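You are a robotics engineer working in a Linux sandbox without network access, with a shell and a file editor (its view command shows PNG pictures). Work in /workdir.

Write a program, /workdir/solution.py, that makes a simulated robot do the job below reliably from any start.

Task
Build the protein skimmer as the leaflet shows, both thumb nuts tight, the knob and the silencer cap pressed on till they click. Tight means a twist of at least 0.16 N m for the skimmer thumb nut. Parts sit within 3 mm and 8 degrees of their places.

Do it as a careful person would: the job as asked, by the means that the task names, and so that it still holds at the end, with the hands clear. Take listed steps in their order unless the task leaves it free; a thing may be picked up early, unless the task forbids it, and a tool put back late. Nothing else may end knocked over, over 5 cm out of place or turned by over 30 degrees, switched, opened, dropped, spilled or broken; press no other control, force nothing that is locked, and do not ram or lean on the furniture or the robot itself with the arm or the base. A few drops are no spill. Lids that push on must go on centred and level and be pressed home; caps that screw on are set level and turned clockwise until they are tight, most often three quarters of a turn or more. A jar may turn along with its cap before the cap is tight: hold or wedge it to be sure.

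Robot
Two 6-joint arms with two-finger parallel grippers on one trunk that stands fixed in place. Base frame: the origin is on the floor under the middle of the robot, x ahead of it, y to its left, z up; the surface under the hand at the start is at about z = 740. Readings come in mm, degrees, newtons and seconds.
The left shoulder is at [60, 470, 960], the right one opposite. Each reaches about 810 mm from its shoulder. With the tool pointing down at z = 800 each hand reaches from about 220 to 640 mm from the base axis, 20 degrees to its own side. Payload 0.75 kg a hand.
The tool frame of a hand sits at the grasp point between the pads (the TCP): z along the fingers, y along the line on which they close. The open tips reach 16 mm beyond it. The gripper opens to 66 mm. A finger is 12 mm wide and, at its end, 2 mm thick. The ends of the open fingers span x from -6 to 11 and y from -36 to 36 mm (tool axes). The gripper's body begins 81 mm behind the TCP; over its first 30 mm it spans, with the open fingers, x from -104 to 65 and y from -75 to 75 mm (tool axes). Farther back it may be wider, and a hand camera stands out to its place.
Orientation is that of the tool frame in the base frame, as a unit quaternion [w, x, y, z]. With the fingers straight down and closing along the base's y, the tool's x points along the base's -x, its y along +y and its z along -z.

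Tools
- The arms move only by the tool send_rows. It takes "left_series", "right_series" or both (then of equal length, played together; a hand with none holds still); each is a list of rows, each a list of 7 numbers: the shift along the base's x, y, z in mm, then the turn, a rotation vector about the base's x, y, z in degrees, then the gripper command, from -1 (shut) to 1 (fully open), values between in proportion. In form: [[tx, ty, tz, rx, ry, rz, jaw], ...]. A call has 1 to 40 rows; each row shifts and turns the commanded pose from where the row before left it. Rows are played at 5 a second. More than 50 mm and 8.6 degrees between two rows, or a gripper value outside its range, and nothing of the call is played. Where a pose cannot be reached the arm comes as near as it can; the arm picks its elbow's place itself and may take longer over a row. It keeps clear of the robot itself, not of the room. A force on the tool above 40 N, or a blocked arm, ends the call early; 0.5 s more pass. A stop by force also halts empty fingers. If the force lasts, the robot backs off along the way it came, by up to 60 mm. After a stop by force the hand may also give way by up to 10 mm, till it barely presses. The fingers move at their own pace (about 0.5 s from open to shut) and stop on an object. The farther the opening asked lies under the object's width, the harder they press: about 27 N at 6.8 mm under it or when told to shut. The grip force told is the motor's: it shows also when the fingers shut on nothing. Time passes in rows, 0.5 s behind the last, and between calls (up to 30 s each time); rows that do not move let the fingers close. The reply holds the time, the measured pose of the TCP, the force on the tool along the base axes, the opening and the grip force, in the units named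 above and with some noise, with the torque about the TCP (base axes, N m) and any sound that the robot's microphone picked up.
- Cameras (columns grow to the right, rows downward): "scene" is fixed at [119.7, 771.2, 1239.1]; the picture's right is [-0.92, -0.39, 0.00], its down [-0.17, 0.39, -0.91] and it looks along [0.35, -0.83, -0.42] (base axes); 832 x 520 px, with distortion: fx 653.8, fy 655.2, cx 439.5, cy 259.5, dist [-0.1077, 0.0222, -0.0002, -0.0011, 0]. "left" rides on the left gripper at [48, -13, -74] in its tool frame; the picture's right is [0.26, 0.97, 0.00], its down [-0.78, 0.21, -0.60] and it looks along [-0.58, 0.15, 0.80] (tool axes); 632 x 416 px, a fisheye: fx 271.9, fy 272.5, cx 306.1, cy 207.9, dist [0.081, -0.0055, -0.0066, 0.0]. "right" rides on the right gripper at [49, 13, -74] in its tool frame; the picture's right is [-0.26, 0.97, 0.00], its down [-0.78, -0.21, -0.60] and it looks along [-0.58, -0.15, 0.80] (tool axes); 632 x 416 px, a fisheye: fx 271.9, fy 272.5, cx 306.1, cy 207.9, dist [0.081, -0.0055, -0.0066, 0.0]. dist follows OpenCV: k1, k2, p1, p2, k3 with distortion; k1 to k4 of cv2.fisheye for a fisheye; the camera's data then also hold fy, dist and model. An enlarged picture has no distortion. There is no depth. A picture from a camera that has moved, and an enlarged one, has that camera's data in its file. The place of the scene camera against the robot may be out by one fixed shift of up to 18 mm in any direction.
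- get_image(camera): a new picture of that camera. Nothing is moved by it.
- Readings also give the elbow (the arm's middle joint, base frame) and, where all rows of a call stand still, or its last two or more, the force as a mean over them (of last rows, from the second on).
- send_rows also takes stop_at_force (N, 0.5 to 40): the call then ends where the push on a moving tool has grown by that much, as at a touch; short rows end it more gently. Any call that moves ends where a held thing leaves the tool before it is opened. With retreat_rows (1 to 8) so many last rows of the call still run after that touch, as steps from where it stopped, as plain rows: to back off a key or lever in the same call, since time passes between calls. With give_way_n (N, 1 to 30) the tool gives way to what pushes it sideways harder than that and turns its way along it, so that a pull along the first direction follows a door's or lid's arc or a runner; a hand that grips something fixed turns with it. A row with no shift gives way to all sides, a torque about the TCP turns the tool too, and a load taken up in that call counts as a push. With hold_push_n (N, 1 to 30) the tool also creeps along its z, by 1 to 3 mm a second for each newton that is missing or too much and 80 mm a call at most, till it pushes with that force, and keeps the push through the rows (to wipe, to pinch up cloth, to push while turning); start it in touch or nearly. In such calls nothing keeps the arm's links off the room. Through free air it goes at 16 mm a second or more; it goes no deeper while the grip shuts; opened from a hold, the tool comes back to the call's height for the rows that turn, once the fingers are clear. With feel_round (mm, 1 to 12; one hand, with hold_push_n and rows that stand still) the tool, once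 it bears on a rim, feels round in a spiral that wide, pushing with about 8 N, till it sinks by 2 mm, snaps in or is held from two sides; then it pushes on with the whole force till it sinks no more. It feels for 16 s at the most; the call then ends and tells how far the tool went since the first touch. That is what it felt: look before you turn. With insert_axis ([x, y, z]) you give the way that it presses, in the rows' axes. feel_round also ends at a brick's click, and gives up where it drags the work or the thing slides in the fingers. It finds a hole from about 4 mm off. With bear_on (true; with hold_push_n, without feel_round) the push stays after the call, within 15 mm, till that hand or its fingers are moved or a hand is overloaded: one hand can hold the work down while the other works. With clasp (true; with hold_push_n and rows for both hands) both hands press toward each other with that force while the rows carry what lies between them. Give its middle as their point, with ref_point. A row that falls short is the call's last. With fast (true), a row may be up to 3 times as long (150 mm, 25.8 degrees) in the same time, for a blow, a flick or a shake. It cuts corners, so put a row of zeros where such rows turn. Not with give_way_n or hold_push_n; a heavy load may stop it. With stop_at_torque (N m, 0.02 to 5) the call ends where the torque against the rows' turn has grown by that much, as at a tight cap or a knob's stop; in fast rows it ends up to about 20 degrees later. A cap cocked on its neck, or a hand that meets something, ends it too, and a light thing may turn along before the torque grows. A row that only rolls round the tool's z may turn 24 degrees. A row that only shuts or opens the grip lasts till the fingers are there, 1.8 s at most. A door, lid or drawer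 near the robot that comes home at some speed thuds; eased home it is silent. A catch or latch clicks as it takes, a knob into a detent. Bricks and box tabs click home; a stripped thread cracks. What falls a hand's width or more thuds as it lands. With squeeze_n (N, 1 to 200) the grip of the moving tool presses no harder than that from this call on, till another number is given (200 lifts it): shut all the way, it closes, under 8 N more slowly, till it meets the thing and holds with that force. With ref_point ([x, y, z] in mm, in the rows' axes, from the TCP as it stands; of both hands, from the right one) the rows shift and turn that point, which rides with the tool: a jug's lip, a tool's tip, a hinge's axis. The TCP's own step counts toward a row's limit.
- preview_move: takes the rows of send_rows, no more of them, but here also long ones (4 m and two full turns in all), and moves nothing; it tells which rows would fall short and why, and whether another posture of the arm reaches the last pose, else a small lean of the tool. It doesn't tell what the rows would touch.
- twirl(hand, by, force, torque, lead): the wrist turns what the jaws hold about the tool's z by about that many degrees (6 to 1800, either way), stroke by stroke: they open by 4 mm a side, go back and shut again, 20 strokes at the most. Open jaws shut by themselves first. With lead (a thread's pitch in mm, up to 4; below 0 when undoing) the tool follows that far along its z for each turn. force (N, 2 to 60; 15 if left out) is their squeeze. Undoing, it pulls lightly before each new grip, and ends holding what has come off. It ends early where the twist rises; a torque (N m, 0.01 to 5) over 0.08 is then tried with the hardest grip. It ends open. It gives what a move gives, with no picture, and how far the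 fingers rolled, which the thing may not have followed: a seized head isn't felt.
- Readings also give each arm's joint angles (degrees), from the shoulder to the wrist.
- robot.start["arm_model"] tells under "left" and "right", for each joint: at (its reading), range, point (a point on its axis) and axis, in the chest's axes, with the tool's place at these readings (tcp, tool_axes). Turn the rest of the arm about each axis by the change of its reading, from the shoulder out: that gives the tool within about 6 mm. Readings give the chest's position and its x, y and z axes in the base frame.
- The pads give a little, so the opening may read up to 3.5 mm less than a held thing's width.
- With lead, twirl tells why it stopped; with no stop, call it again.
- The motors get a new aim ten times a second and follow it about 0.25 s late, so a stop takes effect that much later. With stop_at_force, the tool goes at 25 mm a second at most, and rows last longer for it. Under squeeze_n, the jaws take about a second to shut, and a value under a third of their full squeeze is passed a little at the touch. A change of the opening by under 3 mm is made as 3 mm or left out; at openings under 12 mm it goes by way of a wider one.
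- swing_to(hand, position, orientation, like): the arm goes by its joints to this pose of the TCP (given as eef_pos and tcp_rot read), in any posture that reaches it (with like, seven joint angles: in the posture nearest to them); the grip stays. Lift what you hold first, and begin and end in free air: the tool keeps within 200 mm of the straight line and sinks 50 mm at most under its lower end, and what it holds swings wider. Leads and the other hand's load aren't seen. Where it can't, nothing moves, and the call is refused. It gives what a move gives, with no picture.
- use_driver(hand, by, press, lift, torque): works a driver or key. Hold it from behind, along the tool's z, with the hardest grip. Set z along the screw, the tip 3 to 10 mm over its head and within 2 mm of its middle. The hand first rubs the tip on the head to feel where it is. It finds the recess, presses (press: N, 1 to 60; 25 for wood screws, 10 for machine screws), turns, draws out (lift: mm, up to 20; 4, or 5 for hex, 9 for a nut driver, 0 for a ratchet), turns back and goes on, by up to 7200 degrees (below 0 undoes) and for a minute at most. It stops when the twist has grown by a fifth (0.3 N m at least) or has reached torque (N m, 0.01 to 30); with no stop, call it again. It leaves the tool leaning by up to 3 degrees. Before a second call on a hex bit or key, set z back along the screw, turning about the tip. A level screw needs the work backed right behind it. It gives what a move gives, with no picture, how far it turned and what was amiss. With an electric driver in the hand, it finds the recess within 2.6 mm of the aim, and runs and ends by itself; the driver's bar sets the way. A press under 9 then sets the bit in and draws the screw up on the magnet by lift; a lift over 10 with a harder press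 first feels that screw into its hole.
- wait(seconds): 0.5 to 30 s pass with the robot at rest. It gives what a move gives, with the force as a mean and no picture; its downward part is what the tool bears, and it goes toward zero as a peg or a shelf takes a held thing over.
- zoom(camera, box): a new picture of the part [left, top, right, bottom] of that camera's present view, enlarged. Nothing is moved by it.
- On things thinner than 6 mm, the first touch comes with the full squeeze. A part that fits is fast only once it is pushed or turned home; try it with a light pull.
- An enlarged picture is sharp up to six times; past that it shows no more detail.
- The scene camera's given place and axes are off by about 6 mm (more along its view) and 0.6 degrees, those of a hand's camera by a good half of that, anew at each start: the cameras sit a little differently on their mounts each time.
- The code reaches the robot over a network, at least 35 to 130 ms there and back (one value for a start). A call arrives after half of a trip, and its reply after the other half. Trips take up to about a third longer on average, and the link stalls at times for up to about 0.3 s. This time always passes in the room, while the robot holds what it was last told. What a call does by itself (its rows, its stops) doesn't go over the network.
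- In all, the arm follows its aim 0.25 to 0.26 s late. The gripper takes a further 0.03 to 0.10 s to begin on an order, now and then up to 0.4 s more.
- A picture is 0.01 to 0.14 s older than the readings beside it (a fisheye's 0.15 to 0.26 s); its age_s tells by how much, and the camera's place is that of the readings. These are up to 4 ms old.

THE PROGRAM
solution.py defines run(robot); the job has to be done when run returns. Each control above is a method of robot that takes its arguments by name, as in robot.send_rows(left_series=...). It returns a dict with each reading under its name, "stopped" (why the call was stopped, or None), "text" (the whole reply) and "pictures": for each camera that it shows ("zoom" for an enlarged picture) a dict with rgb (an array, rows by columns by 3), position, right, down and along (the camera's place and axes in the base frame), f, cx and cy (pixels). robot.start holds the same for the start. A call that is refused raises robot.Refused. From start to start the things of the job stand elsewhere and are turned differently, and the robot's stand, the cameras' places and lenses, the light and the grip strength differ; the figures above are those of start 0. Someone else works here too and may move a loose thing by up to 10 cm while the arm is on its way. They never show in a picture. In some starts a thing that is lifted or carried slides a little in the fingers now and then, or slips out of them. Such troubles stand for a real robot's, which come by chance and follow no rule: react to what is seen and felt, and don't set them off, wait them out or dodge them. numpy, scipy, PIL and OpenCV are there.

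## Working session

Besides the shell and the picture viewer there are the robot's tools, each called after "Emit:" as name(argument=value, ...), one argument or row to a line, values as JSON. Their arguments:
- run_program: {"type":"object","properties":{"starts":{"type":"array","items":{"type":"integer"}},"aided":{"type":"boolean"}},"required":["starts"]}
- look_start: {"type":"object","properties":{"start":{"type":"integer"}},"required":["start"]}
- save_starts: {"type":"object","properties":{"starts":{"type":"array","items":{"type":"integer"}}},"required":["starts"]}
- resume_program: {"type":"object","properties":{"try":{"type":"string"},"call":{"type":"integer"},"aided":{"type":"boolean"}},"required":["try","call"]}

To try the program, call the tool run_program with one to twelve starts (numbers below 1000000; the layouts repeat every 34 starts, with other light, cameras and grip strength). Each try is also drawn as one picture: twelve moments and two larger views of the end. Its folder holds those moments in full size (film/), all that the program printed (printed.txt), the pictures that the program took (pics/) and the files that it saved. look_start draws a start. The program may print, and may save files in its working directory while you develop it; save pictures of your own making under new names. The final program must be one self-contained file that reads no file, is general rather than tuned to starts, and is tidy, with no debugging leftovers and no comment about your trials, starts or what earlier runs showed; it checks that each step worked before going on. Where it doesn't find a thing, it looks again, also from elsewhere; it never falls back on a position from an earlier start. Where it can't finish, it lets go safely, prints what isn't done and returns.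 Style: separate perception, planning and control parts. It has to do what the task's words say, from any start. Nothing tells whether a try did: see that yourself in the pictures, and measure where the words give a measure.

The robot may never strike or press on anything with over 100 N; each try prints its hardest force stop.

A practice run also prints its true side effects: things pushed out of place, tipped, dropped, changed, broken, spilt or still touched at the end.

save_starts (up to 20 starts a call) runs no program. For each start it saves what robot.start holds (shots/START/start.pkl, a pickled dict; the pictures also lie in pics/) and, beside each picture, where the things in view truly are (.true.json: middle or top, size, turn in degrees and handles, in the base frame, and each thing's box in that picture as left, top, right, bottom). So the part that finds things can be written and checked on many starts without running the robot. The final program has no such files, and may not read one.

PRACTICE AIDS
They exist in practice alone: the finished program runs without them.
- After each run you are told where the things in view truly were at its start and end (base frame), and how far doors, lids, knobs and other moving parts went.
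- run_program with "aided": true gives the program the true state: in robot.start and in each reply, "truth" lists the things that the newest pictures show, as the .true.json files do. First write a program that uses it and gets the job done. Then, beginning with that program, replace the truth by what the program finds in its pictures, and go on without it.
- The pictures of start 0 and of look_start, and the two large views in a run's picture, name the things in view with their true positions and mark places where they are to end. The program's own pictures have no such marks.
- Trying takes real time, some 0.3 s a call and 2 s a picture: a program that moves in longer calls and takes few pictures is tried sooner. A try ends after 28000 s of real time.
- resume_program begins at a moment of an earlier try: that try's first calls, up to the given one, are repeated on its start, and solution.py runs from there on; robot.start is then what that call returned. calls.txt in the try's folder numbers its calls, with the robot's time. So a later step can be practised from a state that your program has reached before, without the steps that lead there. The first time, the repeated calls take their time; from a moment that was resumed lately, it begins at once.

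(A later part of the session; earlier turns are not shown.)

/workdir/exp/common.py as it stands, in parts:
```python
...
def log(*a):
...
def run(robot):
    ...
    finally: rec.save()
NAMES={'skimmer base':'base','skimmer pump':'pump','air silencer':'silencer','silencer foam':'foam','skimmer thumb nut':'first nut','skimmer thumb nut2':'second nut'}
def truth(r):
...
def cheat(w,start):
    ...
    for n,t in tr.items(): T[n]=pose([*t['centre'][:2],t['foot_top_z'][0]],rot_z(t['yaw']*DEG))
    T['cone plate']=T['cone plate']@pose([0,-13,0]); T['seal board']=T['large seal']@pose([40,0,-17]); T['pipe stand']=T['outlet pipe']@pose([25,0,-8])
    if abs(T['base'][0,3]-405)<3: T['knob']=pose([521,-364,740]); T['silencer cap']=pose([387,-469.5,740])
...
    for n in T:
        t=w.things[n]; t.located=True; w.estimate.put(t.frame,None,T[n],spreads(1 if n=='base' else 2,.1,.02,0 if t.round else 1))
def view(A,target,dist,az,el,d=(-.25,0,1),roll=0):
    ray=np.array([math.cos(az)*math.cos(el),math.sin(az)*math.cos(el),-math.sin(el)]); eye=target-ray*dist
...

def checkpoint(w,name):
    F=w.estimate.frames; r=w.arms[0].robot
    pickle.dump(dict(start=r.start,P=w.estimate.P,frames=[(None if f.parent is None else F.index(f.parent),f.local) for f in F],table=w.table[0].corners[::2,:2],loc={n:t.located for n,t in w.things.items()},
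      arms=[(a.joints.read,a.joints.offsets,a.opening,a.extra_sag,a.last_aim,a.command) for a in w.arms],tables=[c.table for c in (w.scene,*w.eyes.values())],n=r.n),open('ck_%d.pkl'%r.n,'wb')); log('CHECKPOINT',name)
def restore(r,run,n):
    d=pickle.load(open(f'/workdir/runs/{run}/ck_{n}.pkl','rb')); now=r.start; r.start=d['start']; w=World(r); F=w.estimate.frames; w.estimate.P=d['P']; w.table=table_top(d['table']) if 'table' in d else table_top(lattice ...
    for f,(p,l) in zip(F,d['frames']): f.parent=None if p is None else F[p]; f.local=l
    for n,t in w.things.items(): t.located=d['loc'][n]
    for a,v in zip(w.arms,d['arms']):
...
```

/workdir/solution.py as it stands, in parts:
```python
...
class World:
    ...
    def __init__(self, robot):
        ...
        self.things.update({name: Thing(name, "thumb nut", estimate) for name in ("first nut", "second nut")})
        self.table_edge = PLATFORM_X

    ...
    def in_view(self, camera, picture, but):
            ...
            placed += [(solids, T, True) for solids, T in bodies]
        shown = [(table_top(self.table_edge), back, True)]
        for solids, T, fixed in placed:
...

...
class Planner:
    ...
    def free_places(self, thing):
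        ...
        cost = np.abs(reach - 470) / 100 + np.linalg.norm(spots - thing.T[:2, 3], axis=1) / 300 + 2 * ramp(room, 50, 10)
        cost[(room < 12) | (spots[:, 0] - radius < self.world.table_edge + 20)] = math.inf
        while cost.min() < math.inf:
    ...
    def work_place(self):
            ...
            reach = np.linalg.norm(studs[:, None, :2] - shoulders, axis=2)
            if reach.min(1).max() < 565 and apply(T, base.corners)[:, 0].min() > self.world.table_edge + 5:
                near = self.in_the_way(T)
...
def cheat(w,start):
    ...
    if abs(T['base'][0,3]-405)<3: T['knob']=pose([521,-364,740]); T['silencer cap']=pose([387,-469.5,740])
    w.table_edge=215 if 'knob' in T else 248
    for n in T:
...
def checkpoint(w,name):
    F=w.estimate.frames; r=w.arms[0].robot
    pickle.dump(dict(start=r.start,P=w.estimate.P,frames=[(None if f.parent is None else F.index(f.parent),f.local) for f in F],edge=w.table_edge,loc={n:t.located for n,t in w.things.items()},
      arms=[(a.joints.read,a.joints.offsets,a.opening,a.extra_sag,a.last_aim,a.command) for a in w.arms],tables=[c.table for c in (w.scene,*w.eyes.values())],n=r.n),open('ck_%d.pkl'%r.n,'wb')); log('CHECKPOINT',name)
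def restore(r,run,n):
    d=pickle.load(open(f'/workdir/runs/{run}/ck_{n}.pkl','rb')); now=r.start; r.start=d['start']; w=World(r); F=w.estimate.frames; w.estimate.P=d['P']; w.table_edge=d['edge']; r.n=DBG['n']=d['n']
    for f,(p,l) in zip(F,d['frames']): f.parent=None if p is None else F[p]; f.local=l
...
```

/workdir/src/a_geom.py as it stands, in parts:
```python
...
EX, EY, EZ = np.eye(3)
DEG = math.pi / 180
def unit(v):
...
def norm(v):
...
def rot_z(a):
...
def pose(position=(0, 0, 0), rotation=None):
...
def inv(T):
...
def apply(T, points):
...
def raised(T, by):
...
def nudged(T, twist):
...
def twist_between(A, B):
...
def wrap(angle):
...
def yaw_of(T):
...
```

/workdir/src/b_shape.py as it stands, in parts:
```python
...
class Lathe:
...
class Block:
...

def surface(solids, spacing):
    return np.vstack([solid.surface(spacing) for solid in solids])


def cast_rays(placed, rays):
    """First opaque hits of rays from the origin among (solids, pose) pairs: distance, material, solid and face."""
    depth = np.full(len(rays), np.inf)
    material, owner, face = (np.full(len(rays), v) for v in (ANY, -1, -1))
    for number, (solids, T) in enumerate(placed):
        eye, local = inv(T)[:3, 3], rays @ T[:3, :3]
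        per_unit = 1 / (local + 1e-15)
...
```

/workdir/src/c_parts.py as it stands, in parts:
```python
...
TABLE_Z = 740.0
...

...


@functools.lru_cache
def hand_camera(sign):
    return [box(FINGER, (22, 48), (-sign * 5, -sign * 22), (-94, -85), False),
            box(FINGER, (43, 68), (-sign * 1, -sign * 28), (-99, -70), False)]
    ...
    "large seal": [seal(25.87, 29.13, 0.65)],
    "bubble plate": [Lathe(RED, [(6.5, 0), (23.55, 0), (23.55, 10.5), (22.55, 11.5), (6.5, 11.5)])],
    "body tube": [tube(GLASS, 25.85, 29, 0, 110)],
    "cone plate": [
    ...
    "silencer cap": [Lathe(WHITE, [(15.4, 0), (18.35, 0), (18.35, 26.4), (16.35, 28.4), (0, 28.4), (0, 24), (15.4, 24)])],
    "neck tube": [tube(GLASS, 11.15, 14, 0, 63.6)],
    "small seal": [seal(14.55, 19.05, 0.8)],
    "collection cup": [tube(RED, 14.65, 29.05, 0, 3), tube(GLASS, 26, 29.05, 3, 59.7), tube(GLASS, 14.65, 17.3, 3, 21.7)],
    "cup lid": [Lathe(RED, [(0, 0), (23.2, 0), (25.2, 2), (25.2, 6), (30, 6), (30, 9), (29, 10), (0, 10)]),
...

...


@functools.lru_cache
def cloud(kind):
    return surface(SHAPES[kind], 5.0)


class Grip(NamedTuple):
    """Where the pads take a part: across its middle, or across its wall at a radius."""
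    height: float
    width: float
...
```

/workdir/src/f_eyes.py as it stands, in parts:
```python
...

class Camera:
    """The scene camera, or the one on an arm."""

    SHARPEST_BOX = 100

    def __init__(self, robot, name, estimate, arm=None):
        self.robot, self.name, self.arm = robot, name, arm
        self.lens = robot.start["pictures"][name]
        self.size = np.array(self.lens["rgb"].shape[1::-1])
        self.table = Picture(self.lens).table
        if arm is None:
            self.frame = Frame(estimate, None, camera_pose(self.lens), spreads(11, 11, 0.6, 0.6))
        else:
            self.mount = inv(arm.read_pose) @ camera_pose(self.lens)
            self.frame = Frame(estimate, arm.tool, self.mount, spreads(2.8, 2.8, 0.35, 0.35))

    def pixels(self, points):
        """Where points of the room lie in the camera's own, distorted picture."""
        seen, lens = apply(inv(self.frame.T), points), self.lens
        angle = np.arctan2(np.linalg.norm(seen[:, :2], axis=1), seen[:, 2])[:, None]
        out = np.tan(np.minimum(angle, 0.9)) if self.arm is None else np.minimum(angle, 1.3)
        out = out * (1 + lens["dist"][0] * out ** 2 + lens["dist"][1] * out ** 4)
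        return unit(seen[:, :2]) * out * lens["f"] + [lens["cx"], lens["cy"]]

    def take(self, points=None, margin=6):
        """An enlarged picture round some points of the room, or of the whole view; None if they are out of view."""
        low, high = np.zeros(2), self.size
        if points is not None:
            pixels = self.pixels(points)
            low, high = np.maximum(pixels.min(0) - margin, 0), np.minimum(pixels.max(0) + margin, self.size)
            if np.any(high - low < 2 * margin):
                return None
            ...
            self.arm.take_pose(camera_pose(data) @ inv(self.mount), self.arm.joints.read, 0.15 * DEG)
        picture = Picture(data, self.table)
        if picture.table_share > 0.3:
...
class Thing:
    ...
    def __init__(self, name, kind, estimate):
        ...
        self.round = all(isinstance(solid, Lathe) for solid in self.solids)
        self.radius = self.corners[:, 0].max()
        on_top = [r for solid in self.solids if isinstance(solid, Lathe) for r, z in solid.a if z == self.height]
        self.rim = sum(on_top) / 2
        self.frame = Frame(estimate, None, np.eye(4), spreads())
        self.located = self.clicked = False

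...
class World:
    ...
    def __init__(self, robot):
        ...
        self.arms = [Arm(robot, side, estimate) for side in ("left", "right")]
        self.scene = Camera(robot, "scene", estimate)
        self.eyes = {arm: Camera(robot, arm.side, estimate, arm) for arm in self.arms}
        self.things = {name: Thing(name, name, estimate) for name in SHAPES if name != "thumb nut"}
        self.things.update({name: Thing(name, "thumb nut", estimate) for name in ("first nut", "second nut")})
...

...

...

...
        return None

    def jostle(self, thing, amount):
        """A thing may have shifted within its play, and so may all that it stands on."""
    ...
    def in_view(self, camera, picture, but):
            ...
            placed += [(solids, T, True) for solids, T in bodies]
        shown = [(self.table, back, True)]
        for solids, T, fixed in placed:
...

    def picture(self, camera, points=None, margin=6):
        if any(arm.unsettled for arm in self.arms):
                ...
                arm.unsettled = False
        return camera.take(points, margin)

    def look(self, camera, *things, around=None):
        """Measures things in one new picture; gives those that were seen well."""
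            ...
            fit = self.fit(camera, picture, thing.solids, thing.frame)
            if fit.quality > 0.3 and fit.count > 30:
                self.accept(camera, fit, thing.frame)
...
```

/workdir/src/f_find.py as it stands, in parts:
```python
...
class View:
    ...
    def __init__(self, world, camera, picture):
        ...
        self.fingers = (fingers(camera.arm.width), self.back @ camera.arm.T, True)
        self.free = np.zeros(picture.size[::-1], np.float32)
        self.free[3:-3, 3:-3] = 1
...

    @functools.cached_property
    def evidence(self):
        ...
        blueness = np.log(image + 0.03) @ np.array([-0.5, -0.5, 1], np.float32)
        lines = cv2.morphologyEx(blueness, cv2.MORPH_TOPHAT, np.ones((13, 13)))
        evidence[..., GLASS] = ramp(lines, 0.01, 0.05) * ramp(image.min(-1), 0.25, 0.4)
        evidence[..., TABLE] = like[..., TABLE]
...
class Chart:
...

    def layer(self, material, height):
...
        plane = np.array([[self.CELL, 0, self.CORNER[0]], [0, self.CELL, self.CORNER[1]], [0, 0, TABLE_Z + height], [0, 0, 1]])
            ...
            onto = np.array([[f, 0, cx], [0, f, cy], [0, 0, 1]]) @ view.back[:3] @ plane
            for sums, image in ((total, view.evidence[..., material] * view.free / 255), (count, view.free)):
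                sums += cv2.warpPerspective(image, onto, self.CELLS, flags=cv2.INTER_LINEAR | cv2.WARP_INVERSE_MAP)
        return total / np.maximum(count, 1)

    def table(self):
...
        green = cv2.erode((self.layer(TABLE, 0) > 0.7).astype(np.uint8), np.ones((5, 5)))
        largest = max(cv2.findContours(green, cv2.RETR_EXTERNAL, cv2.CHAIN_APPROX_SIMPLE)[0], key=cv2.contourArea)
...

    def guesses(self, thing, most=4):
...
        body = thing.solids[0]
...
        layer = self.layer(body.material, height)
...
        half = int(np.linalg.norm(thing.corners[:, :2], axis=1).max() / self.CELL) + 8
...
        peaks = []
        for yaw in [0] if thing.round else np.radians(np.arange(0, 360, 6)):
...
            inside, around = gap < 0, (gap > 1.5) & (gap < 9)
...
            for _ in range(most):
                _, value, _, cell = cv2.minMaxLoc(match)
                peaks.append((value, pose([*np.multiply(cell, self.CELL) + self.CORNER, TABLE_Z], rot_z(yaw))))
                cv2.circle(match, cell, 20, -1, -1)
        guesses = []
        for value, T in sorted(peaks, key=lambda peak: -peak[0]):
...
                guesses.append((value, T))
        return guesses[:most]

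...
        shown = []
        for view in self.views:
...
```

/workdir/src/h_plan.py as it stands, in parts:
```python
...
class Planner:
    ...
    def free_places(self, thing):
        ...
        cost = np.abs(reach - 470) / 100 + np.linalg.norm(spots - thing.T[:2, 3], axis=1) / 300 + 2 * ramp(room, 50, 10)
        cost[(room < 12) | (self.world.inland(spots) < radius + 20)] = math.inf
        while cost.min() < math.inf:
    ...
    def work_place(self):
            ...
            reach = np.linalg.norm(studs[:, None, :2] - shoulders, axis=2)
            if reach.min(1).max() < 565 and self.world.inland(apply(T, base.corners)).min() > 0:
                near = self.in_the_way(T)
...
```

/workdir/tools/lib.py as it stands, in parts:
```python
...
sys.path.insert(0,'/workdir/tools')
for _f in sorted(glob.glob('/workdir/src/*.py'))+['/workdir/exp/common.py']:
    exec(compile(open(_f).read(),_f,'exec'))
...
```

```bash
cd /workdir; python3 - <<'E'
p='src/f_find.py'; s=open(p).read()
i=s.index('    def guesses(')
s=s[:i]+'''    def guesses(self, thing, most=4):
        """Poses, clear of all that is located, at which the chart looks most like a thing seen from above."""
        body = thing.solids[0]
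        height = body.a[body.a[:, 0] > 0.9 * body.radius, 1].max() if thing.round else body.high[2]
        layer = self.layer(body.material, height)
        vacant = np.ones_like(layer)
        for other in self.world.located():
            if other.kind not in RIDERS or not thing.round:
                cells = (apply(other.T, cloud(other.kind))[:, :2] - self.CORNER) / self.CELL
                cv2.fillConvexPoly(vacant, cv2.convexHull(cells.astype(np.int32)), 0)
        half = int(np.linalg.norm(thing.corners[:, :2], axis=1).max() / self.CELL) + 8
        cells = lattice([height], *[np.arange(-half, half + 1) * self.CELL] * 2)[:, ::-1]
        peaks = []
        for yaw in [0] if thing.round else np.radians(np.arange(0, 360, 6)):
            gap = body.distance(cells @ rot_z(yaw) - EZ).reshape(2 * half + 1, -1)
            inside, around = gap < 0, (gap > 1.5) & (gap < 9)
            match = cv2.filter2D(layer, -1, inside / inside.sum() - around / around.sum()) * vacant
            for _ in range(most):
                _, value, _, cell = cv2.minMaxLoc(match)
                peaks.append((value, pose([*np.multiply(cell, self.CELL) + self.CORNER, TABLE_Z], rot_z(yaw))))
                cv2.circle(match, cell, 20, -1, -1)
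        guesses = []
        for value, T in sorted(peaks, key=lambda peak: -peak[0]):
            if value > 0.2 and all(norm(twist_between(T, other) / spreads(30, 30, 60, 60)) > 1 for _, other in guesses):
                guesses.append((value, T))
        return guesses[:most]

    def test(self, solids, T, spread):
        """Fits a shape in the views that show it best; gives how well it suits them, and its mean pose."""
        shown = []
        for view in self.views:
            pixels = view.picture.project(apply(view.back @ T, surface(solids, 12.0)))
            free = view.free[tuple(pixels[view.picture.contains(pixels)].astype(int).T[::-1])]
            shown.append(free.sum() / len(pixels) + 0.01 * view.picture.f / norm((view.back @ T)[:3, 3]))
        qualities, twists = [], []
        for k in np.argsort(shown)[::-1][:3]:
            if shown[k] > max(0.5, max(shown) - 0.25):
                view = self.views[k]
                axes = both_parts(view.back[:3, :3])
                others = [(thing.solids, view.back @ thing.T, True) for thing in self.world.located()
                          if norm((thing.T - T)[:2, 3]) < 200]
                fit = Fit(view.picture, solids, view.back @ T, axes * spread ** 2 @ axes.T,
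                          [(self.world.table, view.back, True), view.fingers, *others]).run()
                qualities.append(fit.quality + 1e-6)
                twists.append(twist_between(T, inv(view.back) @ fit.T))
        if not qualities:
            return 0.0, T
        return np.mean(qualities), nudged(T, np.average(twists, 0, np.square(qualities)) * [1, 1, 0, 0, 0, 1])

    def find(self, thing):
        """Locates a thing that stands upright on the table or on a board, if the views show it."""
        riders = {self.world.things[name]: at for name, at in RIDERS.get(thing.kind, {}).items()}
        solids = thing.solids + [Lathe(solid.material, solid.a + [0, at[2]], at) for rider, at in riders.items()
                                 for solid in rider.solids]
        ranked = []
        for match, T in self.guesses(thing):
            board = self.world.board_under(T[:3, 3]) if thing.round else None
            quality, T = self.test(solids, raised(T, 8 * bool(board)), spreads(2.5, 1, 0.2, 0 if thing.round else 2.5))
            ranked.append((quality, match, T, board))
        return ranked
'''
s=s.replace('''over the table, and in how many views each cell is."""''','''over the table."""''').replace('return total / np.maximum(count, 1), count','return total / np.maximum(count, 1)').replace('self.layer(TABLE, 0)[0]','self.layer(TABLE, 0)')
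s=s.replace('''        """The corners of as much of the table top as has been seen."""''','''        """As much of the table top as has been seen."""''').replace('return cv2.approxPolyDP(cv2.convexHull(largest), 3, True)[:, 0] * self.CELL + self.CORNER','return table_top(cv2.approxPolyDP(cv2.convexHull(largest), 3, True)[:, 0] * self.CELL + self.CORNER)')
open(p,'w').write(s)

p='src/c_parts.py'; s=open(p).read()
s=s.replace('''@functools.lru_cache
def table_top(edge):
    return [box(TABLE, (edge, 760), (-680, 680), (TABLE_Z - 30, TABLE_Z))]''','''def table_top(corners):
    return [Block(TABLE, [(x, y, z) for x, y in corners for z in (TABLE_Z - 30, TABLE_Z)])]''')
s=s.replace('''

class Grip(NamedTuple):''','''
RIDERS = {"seal board": {"large seal": (-40, 0, 17), "small seal": (40, 0, 17)},
          "pipe stand": {"outlet pipe": (-25, 0, 8), "air pipe": (25, 0, 8)}}


@functools.lru_cache
def cloud(kind):
    return surface(SHAPES[kind], 5.0)


class Grip(NamedTuple):''',1)
open(p,'w').write(s)
p='src/h_plan.py'; s=open(p).read()
s=s.replace('''def surface(solids, spacing):
    return np.vstack([solid.surface(spacing) for solid in solids])


@functools.lru_cache
def cloud(kind):
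    return surface(SHAPES[kind], 5.0)


''','')
s=s.replace("(spots[:, 0] - radius < self.world.table_edge + 20)","(self.world.inland(spots) < radius + 20)").replace("apply(T, base.corners)[:, 0].min() > self.world.table_edge + 5","self.world.inland(apply(T, base.corners)).min() > 0")
open(p,'w').write(s)
p='src/b_shape.py'; s=open(p).read()
s=s.replace('''def cast_rays(''','''def surface(solids, spacing):
    return np.vstack([solid.surface(spacing) for solid in solids])


def cast_rays(''')
open(p,'w').write(s)
p='src/f_eyes.py'; s=open(p).read()
s=s.replace("self.table_edge = PLATFORM_X","self.table = table_top(lattice((250, 750), (-500, 500)))").replace("(table_top(self.table_edge), back, True)","(self.table, back, True)")
s=s.replace('''    def jostle(''','''    def inland(self, points):
        """How far points lie inside the table's edge."""
        sides = self.table[0].planes[np.abs(self.table[0].planes[:, 2]) < 0.5]
        return -(points[:, :2] @ sides[:, :2].T + sides[:, 3]).max(1)

    def board_under(self, point):
        for board in (self.things[name] for name in RIDERS):
            if board.located and board.solids[0].distance(apply(inv(board.T), [point]) * [1, 1, 0] + EZ)[0] < 0:
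                return board
        return None

    def jostle(''')
open(p,'w').write(s)
p='exp/common.py'; s=open(p).read()
s=s.replace("edge=w.table_edge","table=w.table[0].corners[::2,:2]").replace("w.table_edge=d['edge']; ","w.table=table_top(d['table']) if 'table' in d else table_top(lattice((d['edge'],760),(-680,680))); ").replace("w.table_edge=215 if 'knob' in T else 248","w.table=table_top(lattice((215 if 'knob' in T else 253,800),(-560,560)))")
open(p,'w').write(s)
E
cd tools; cat > g3.py <<'E'
from g2 import *
ORDER=("base","seal board","pipe stand","cone plate","cup lid","bubble plate","collection cup","pump","knob","silencer cap","first nut","second nut","silencer","foam","body tube","neck tube")
for k in map(int,sys.argv[1:]):
    w,C,tr=chart(k); w.table=C.table(); t0=time.time(); w.things['base'].located=False; print(k)
    for n in ORDER:
        t=w.things[n]; R=C.find(t)
        print('  ',n,' '.join('%.2f/%.2f(%s)'%(q,v,('%.0f'%norm((T-tr[n])[:3,3])+('' if t.round else ',%.0f'%(wrap(yaw_of(T)-yaw_of(tr[n]))/DEG))) if n in tr else '?') for q,v,T,b in R))
        q,v,T,b=max(R,key=lambda r:r[0]+.3*r[1]); t.located=True; t.frame.local=T
    print(time.time()-t0)
E
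python3 g3.py 0 > /tmp/a & python3 g3.py 12 > /tmp/b; wait; cat /tmp/a /tmp/b
```

```text
0
   base 0.27/0.82(3,-180) 0.55/0.82(2,0) 0.15/0.53(34,-180) 0.14/0.53(31,0)
   seal board 0.37/0.80(23,-180) 0.73/0.80(2,0) 0.24/0.66(538,-25) 0.24/0.66(518,155)
   pipe stand 0.26/0.67(66,-179) 0.69/0.67(1,0) 0.24/0.47(37,0) 0.15/0.46(89,-180)
   cone plate 0.79/0.72(1,0) 0.53/0.72(27,-180) 0.28/0.45(28,0) 0.29/0.45(40,-180)
   cup lid 0.79/0.82(3) 0.22/0.72(232) 0.45/0.40(120) 0.18/0.26(127)
   bubble plate 0.71/0.83(3) 0.32/0.29(266) 0.09/0.22(547) 0.19/0.22(293)
   collection cup 0.56/0.53(2)
   pump 0.71/0.71(3) 0.15/0.54(218) 0.04/0.35(801) 0.07/0.35(791)
   knob 0.71/0.70(?) 0.30/0.38(?) 0.19/0.32(?) 0.30/0.32(?)
   silencer cap 0.59/0.77(?) 0.25/0.60(?) 0.09/0.46(?) 0.05/0.46(?)
   first nut 0.66/0.78(305) 0.62/0.76(2) 0.23/0.50(601) 0.08/0.50(684)
   second nut 0.62/0.76(306) 0.23/0.50(904) 0.08/0.50(989) 0.11/0.49(956)
   silencer 0.76/0.62(2) 0.09/0.21(303) 0.17/0.21(170)
   foam 0.82/0.77(3) 0.05/0.31(356) 0.09/0.31(256) 0.08/0.27(961)
   body tube 0.40/0.60(1) 0.17/0.23(776)
   neck tube 0.46/0.53(3) 0.28/0.33(558) 0.30/0.31(393) 0.39/0.28(1114)
15.448049783706665
12
   base 0.53/0.82(4,-0) 0.25/0.82(4,180) 0.15/0.53(16,0) 0.14/0.53(35,180)
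   seal board 0.74/0.88(3,-1) 0.34/0.88(23,179) 0.20/0.62(505,-176) 0.21/0.62(525,4)
   pipe stand 0.64/0.61(3,-1) 0.19/0.61(69,179) 0.12/0.47(554,-5) 0.12/0.47(39,179)
   cone plate 0.68/0.75(3,-0) 0.49/0.75(30,180) 0.27/0.46(29,-0) 0.29/0.46(39,180)
   cup lid 0.82/0.88(3) 0.17/0.73(756) 0.45/0.39(157) 0.06/0.23(409)
   bubble plate 0.72/0.84(5) 0.20/0.27(840) 0.28/0.22(703) 0.07/0.21(1127)
   collection cup 0.57/0.60(2)
   pump 0.66/0.66(4) 0.08/0.41(1108) 0.19/0.35(230) 0.16/0.35(975)
   knob 0.73/0.76(?) 0.35/0.41(?) 0.32/0.40(?) 0.19/0.36(?)
   silencer cap 0.59/0.89(?) 0.26/0.74(?) 0.08/0.67(?) 0.22/0.53(?)
   first nut 0.60/0.95(195) 0.65/0.91(3) 0.13/0.72(791) 0.19/0.70(822)
   second nut 0.60/0.95(3) 0.13/0.72(631) 0.19/0.70(705) 0.20/0.58(598)
   silencer 0.77/0.48(3) 0.12/0.26(907) 0.10/0.26(921)
   foam 0.84/0.75(4) 0.16/0.35(591) 0.13/0.28(538) 0.07/0.27(615)
   body tube 0.44/0.34(3)
   neck tube 0.44/0.44(4) 0.23/0.39(329) 0.28/0.32(754) 0.32/0.31(300)
13.98180890083313
```

```bash
cd /workdir; python3 - <<'E'
p='src/f_find.py'; s=open(p).read()
s=s.replace("        vacant = np.ones_like(layer)\n","        vacant = ramp(cv2.blur(self.layer(TABLE, 0), (31, 31)), 0.2, 0.6) if body.material == GLASS else np.ones_like(layer)\n")
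open(p,'w').write(s)
p='tools/g3.py'; s=open(p).read()
i=s.index("        print('  ',n")
s=s[:i]+'''        R.sort(key=lambda r:-r[0]*r[1]); q,v,T,b=R[0]; t.located=True; t.frame.local=T
        e=min(norm((T-tr[m])[:3,3]) for m in tr if w.things[m].kind==t.kind) if n in tr else -1
        o.append('%s %d/%d e%.0f [%s]'%(n.replace('silencer ','')[:6],100*q,100*v,e,' '.join('%d/%d'%(100*r[0],100*r[1]) for r in R[1:2] if r[0]*r[1]>.1 and n!='first nut')))
    print('  ',' '.join(o).replace(' []',','))
'''
s=s.replace('print(k)','print(k); o=[]')
open(p,'w').write(s)
E
cd tools; python3 g3.py 0 1 5 8 > /tmp/a & python3 g3.py 10 12 15 17 > /tmp/b; wait; cat /tmp/a /tmp/b
```

```text
0
   base 54/81 e2 [26/81] seal b 72/80 e2 [37/80] pipe s 69/66 e1 [26/66] cone p 79/72 e1 [53/72] cup li 79/81 e3 [45/40] bubble 70/82 e3, collec 55/53 e2, pump 71/70 e3, knob 71/70 e-1 [30/37] cap 58/77 e-1 [24/60] first  66/77 e2, second 61/75 e2 [23/50] silenc 75/61 e2, foam 81/77 e3, body t 40/60 e1, neck t 46/52 e3,
1
   base 61/77 e4 [30/77] seal b 77/78 e5 [37/78] pipe s 72/67 e4 [31/67] cone p 90/67 e5 [55/67] cup li 84/83 e4 [45/35] bubble 72/82 e5, collec 56/52 e4, pump 74/69 e4, knob 71/79 e-1 [37/39] cap 58/89 e-1 [28/48] first  68/88 e3, second 72/82 e4 [36/56] silenc 81/63 e4, foam 88/72 e3, body t 46/64 e4, neck t 47/61 e2,
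5
   base 57/76 e6 [29/76] seal b 70/72 e6 [35/72] pipe s 69/63 e4 [29/63] cone p 76/78 e6 [53/78] cup li 83/78 e6 [20/70] bubble 81/81 e8, collec 58/44 e2, pump 75/72 e8 [24/43] knob 75/66 e-1 [32/37] cap 64/88 e-1 [23/49] first  61/81 e5, second 55/63 e5 [26/53] silenc 80/65 e5, foam 81/69 e4, body t 46/33 e6, neck t 47/38 e4,
8
   base 61/80 e4 [29/80] seal b 77/87 e6 [40/87] pipe s 70/71 e5 [29/72] cone p 72/76 e4 [42/76] cup li 86/87 e3 [43/36] bubble 83/78 e3, collec 56/48 e4, pump 68/78 e3, knob 74/78 e-1 [34/40] cap 61/84 e-1, first  72/83 e4, second 72/79 e5 [21/59] silenc 78/59 e5, foam 87/72 e4 [38/27] body t 47/48 e3, neck t 47/52 e3,
10
   base 56/80 e7 [27/80] seal b 80/80 e10 [36/80] pipe s 60/72 e7 [26/50] cone p 72/64 e9 [46/64] cup li 83/78 e2 [39/38] bubble 77/74 e9, collec 49/39 e6, pump 76/69 e7, knob 74/67 e-1 [30/42] cap 63/84 e-1, first  71/78 e8, second 59/84 e6 [24/53] silenc 75/53 e6, foam 77/83 e5, body t 48/71 e10, neck t 31/66 e292 [44/43]
12
   base 52/81 e4 [25/81] seal b 73/88 e3 [33/87] pipe s 63/61 e3 [18/60] cone p 67/74 e3 [48/74] cup li 82/87 e3 [45/38] bubble 72/83 e5, collec 56/60 e2, pump 66/66 e4, knob 72/75 e-1 [34/41] cap 59/88 e-1 [26/74] first  65/91 e3, second 60/95 e3 [19/70] silenc 77/47 e3, foam 84/74 e4, body t 43/33 e3, neck t 43/43 e4,
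15
   base 60/78 e10 [27/78] seal b 80/76 e10 [41/76] pipe s 64/70 e9 [24/71] cone p 79/65 e11 [53/65] cup li 80/80 e8 [20/71] bubble 83/68 e8, collec 57/56 e7, pump 76/58 e10 [29/34] knob 77/62 e-1 [40/38] cap 70/79 e-1, first  66/82 e10, second 66/80 e11 [27/50] silenc 81/60 e9, foam 82/75 e8, body t 57/49 e10, neck t 49/34 e10,
17Traceback (most recent call last):
  File "/workdir/tools/g3.py", line 7, in <module>
    R.sort(key=lambda r:-r[0]*r[1]); q,v,T,b=R[0]; t.located=True; t.frame.local=T
                                             ~^^^
IndexError: list index out of range
```

```bash
cd /workdir/tools; cat > g4.py <<'E'
from g2 import *
ims=[]
for k,n,h in((10,'neck tube',63.6),(17,'body tube',110),(15,'neck tube',63.6)):
    w,C,tr=chart(k); L=C.layer(GLASS,h); im=np.dstack([L,np.maximum(L,.25*C.layer(TABLE,0)),L]); im=(im*255).astype(np.uint8).copy()
    cv2.circle(im,tuple(int(v) for v in (tr[n][:2,3]-C.CORNER)/C.CELL),35,(0,0,255)); ims.append(im)
sheet(ims,3)
E
python3 g4.py
```

```text
(no output)
```

View /tmp/m.png

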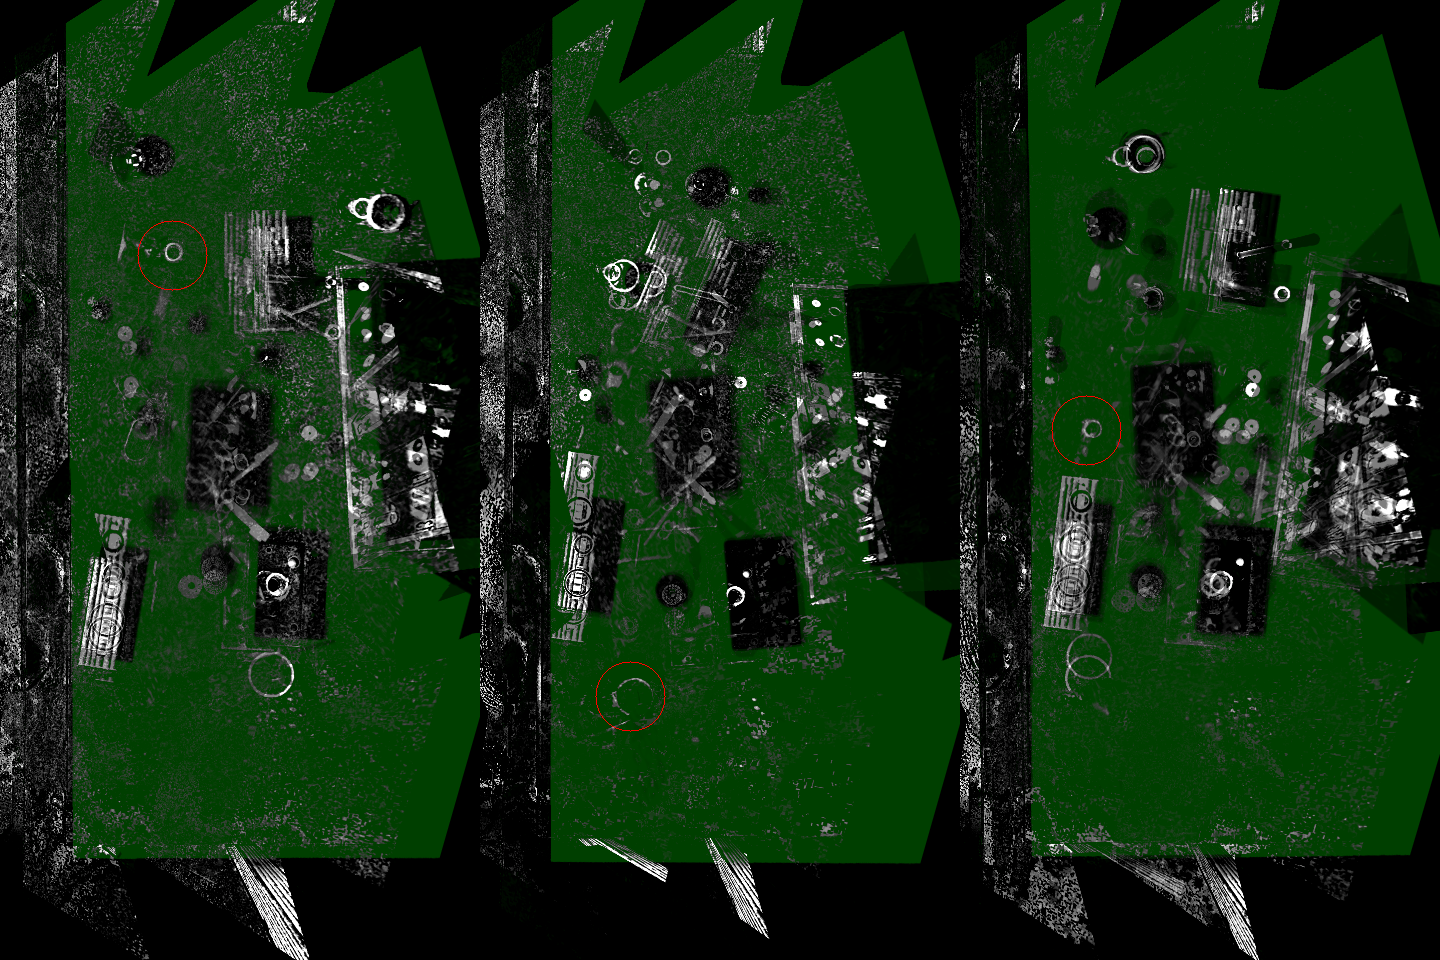

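```bash
cd /workdir; python3 - <<'E'
p='src/f_find.py'; s=open(p).read()
a=s.index("        self.free = np.zeros("); b=s.index("    @functools.cached_property")
s=s[:a]+'''        self.free = np.pad(np.ones(picture.size[::-1] - 6, np.float32), 3)
        self.free = self.without(apply(camera.arm.T, blade.corners) for blade in self.fingers[0][::3])

    def without(self, bodies):
        """The free pixels that none of some bodies covers; each is given by points of the room."""
        free = self.free.copy()
        for points in bodies:
            seen = apply(self.back, points)
            if seen[:, 2].min() > 5:
                hull = cv2.convexHull(self.picture.project(seen).astype(np.int32))
                cv2.polylines(cv2.fillConvexPoly(free, hull, 0), [hull], True, 0, 7)
        return free

'''+s[b:]
s=s.replace("np.ones((13, 13))","np.ones((21, 21))").replace("ramp(lines, 0.01, 0.05)","ramp(lines, 0.015, 0.07)")
s=s.replace('''    def layer(self, material, height):
        """The mean evidence for a material at a height over the table."""''','''    def layer(self, material, height, known=()):
        """The mean evidence for a material at a height over the table, leaving out what known things cover."""''')
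s=s.replace('''            for sums, image in ((total, view.evidence[..., material] * view.free / 255), (count, view.free)):''','''            free = view.without(bodies)
            for sums, image in ((total, view.evidence[..., material] * free / 255), (count, free)):''')
s=s.replace('''        for view in self.views:
            f, (cx''','''        bodies = [apply(thing.T, solid.surface(10.0)) for thing in known for solid in thing.solids]
        for view in self.views:
            f, (cx''')
a=s.index("        layer = self.layer(body.material, height)"); b=s.index("        half = int(")
s=s[:a]+'''        known = [other for other in self.world.located() if other.kind not in RIDERS or body.material in (WOOD, GLASS)]
        layer = self.layer(body.material, height, known)
        on_table = ramp(cv2.blur(self.layer(TABLE, 0), (31, 31)), 0.2, 0.6) if body.material == GLASS else 1
'''+s[b:]
s=s.replace("* vacant","* on_table").replace("value > 0.2 and","value > 0.15 and")
open(p,'w').write(s)
E
cd tools; sed -i 's/r\[0\]\*r\[1\]>.1 and/r[0]*r[1]>.4*q*v and t.round and/' g3.py; python3 g3.py 0 1 5 8 > /tmp/a & python3 g3.py 10 12 15 17 > /tmp/b; wait; cat /tmp/a /tmp/b
```

```text
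0
   base 54/81 e2, seal b 72/79 e2, pipe s 69/66 e1, cone p 79/71 e1, cup li 79/80 e3, bubble 72/82 e2, collec 55/53 e2, pump 71/69 e3, knob 71/66 e-1, cap 57/77 e-1, first  66/77 e2, second 61/75 e2, silenc 75/61 e2, foam 81/77 e3, body t 40/51 e0, neck t 46/48 e3,
1
   base 61/77 e4, seal b 77/78 e5, pipe s 72/67 e4, cone p 90/66 e5, cup li 84/83 e4, bubble 72/82 e5, collec 56/51 e4, pump 74/70 e4, knob 71/76 e-1, cap 58/89 e-1, first  68/88 e3, second 72/83 e4, silenc 81/62 e4, foam 88/71 e3, body t 46/56 e4, neck t 47/57 e2,
5
   base 57/76 e6, seal b 70/72 e6, pipe s 69/63 e4, cone p 76/78 e6, cup li 83/78 e6, bubble 81/81 e8, collec 58/43 e2, pump 75/71 e8, knob 75/66 e-1, cap 64/87 e-1, first  61/81 e5, second 55/64 e5 [26/54] silenc 80/64 e5, foam 81/69 e4, body t 46/43 e6, neck t 47/46 e4,
8
   base 61/79 e4, seal b 77/87 e6, pipe s 70/71 e5, cone p 72/76 e4, cup li 86/87 e3, bubble 83/78 e3, collec 56/48 e4, pump 68/78 e3, knob 74/78 e-1, cap 61/84 e-1, first  72/85 e4, second 72/79 e5, silenc 78/59 e5, foam 87/67 e4, body t 47/44 e3, neck t 47/42 e3,
10
   base 56/80 e7, seal b 80/80 e10, pipe s 60/72 e7, cone p 72/64 e10, cup li 83/75 e2, bubble 77/77 e9, collec 49/38 e6, pump 76/70 e7, knob 74/67 e-1, cap 63/84 e-1, first  71/78 e8, second 59/84 e6, silenc 75/56 e6, foam 77/82 e5, body t 48/61 e10, neck t 44/42 e4,
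12
   base 52/81 e4, seal b 73/88 e3, pipe s 63/61 e3, cone p 67/73 e3, cup li 82/87 e3, bubble 72/82 e5, collec 56/60 e2, pump 66/66 e4, knob 72/75 e-1, cap 59/88 e-1, first  60/95 e3, second 62/90 e3, silenc 77/46 e3, foam 84/74 e4, body t 42/37 e3, neck t 43/58 e4,
15
   base 60/78 e10, seal b 80/76 e10, pipe s 64/70 e9, cone p 79/66 e11, cup li 80/80 e8, bubble 83/68 e8, collec 57/56 e7, pump 76/57 e10, knob 77/62 e-1, cap 70/78 e-1, first  66/81 e10, second 65/81 e11, silenc 81/62 e9, foam 82/74 e8, body t 57/38 e10, neck t 49/31 e10,
17
   base 59/84 e6, seal b 79/83 e5, pipe s 71/67 e6, cone p 76/69 e7, cup li 83/86 e10, bubble 82/82 e7, collec 60/48 e8, pump 81/73 e8, knob 73/81 e-1, cap 65/91 e-1, first  66/90 e6, second 68/84 e7, silenc 79/49 e14, foam 87/77 e9, body t 54/15 e6 [26/23] neck t 59/54 e9,
```

```bash
cd /workdir; cp -r src /tmp/src_old; python3 - <<'E'
p='src/f_find.py'; s=open(p).read()
a=s.index("        ranked = []\n        for match, T in self.guesses(thing)")
s=s[:a]+'''        best, estimate = 0.47 if thing.glassy else 0.62, self.world.estimate
        found = None
        for match, T in self.guesses(thing):
            board = self.world.board_under(T[:3, 3]) if thing.round else None
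            quality, T = self.test(solids, raised(T, 8 * bool(board)), spreads(2.5, 1, 0.2, 0 if thing.round else 2.5))
            log('  guess', thing.name, '%.2f/%.2f' % (quality, match), T[:3, 3], '%.0f' % (yaw_of(T) / DEG))  #D
            if quality + 0.3 * match > best:
                best, found = quality + 0.3 * match, (T, board)
        if found:
            estimate.put(thing.frame, None, found[0], thing.standing_spread(3))
            estimate.attach(thing.frame, found[1] and found[1].frame)
            thing.located = True
            for rider, at in riders.items():
                estimate.put(rider.frame, thing.frame, pose(at), spreads(1.5, 0.2, 0.5, 0))
                rider.located = True
'''
open(p,'w').write(s)

p='src/f_eyes.py'; s=open(p).read()
a=s.index("class Camera:"); b=s.index("    def take(self, points=None")
s=s[:a]+'''class Camera:
    """The fisheye camera on a hand."""

    SHARPEST_BOX = 100

    def __init__(self, robot, estimate, arm):
        self.robot, self.name, self.arm = robot, arm.side, arm
        self.lens = robot.start["pictures"][arm.side]
        self.size = np.array(self.lens["rgb"].shape[1::-1])
        self.table = Picture(self.lens).table
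        self.mount = inv(arm.read_pose) @ camera_pose(self.lens)
        self.frame = Frame(estimate, arm.tool, self.mount, spreads(2.8, 2.8, 0.35, 0.35))

    def pixels(self, points):
        """Where points of the room lie in the camera's own, distorted picture."""
        seen, lens = apply(inv(self.frame.T), points), self.lens
        out = np.minimum(np.arctan2(np.linalg.norm(seen[:, :2], axis=1), seen[:, 2])[:, None], 1.3)
        out = out * (1 + lens["dist"][0] * out ** 2 + lens["dist"][1] * out ** 4)
        return unit(seen[:, :2]) * out * lens["f"] + [lens["cx"], lens["cy"]]

    def take(self, points, margin=6):
        """An enlarged picture round some points of the room; None if they are out of view."""
        pixels = self.pixels(points)
        low, high = np.maximum(pixels.min(0) - margin, 0), np.minimum(pixels.max(0) + margin, self.size)
        if np.any(high - low < 2 * margin):
            return None
        lacking = np.maximum(self.SHARPEST_BOX - (high - low), 0) / 2
        low, high = np.maximum(low - lacking, 0), np.minimum(high + lacking, self.size)
        data = self.robot.zoom(camera=self.name, box=[int(v) for v in (*low, *high)])["pictures"]["zoom"]
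        self.arm.take_pose(camera_pose(data) @ inv(self.mount), self.arm.joints.read, 0.15 * DEG)
'''+s[s.index("        picture = Picture(data, self.table)"):]
s=s.replace('''        self.scene = Camera(robot, "scene", estimate)\n''','').replace("Camera(robot, arm.side, estimate, arm)","Camera(robot, estimate, arm)")
s=s.replace("        self.located = self.clicked = False","        self.located = self.secured = False")
s=s.replace("        self.radius = self.corners[:, 0].max()\n","        self.glassy = any(solid.material == GLASS for solid in self.solids)\n        self.radius = self.corners[:, 0].max()\n")
s=s.replace("def picture(self, camera, points=None, margin=6):","def picture(self, camera, points):").replace("return camera.take(points, margin)","return camera.take(points)")
s=s.replace("def look(self, camera, *things, around=None):","def look(self, camera, *things, around=None, least=0.3):").replace("if fit.quality > 0.3 and fit.count > 30:","if fit.quality > least and fit.count > 30:")
s=s.replace('''    def inland(''','''    def holder(self, thing):
        return next((arm for arm in self.arms if thing.frame.parent is arm.tool), None)

    def clicks(self):
        return sum(arm.clicks for arm in self.arms)

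    def inland(''')
open(p,'w').write(s)

p='exp/common.py'; s=open(p).read()
a=s.index("def view(A,target"); b=s.index("def checkpoint")
s=s[:a]+s[b:]
s=s.replace("(w.scene,*w.eyes.values())","w.eyes.values()")
s=s.replace("loc={n:t.located for n,t in w.things.items()},","loc={n:(t.located,t.secured,F.index(t.frame)) for n,t in w.things.items()},")
s=s.replace("t.located=d['loc'][n]","t.located,t.secured,k=d['loc'][n]; t.frame=F[k]")
s=s.replace("now=r.start; r.start","old(d); now=r.start; r.start")
s+='''def old(d):
    if 'edge' in d:
        del d['frames'][6]; d['frames']=[(p if p is None or p<6 else p-1,l) for p,l in d['frames']]; k=np.r_[0:36,42:len(d['P'])]; d['P']=d['P'][np.ix_(k,k)]; del d['tables'][0]
        d['loc']={n:(v,False,8+i) for i,(n,v) in enumerate(d['loc'].items())}
'''
open(p,'w').write(s)
E
python3 - <<'E'
import pickle
for k in range(20):
    s=pickle.load(open(f'/workdir/shots/{k}/start.pkl','rb')); print([round(v) for v in s['left_eef_pos']+s['right_eef_pos']],end=' ')
E
```

```text
[284, 56, 1083, 353, -223, 1018] [332, 121, 1039, 377, -178, 992] [279, 75, 1073, 427, -264, 1006] [346, 74, 1002, 379, -294, 988] [347, 68, 1031, 426, -281, 988] [351, 25, 953, 328, -260, 1075] [279, 76, 1076, 397, -255, 983] [284, 58, 1083, 356, -218, 1064] [347, 68, 1009, 438, -305, 1017] [333, 119, 1014, 365, -202, 990] [279, 78, 1075, 352, -224, 1020] [345, 73, 1005, 399, -349, 977] [322, 146, 1060, 341, -89, 1035] [345, 74, 978, 311, -168, 1072] [332, 121, 1028, 261, -125, 1084] [284, 54, 1048, 347, -232, 1058] [349, 50, 1009, 356, -218, 1055] [348, 51, 992, 390, -292, 1016] [337, 106, 975, 330, -126, 1034] [310, 172, 1080, 274, -94, 1059] 
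```

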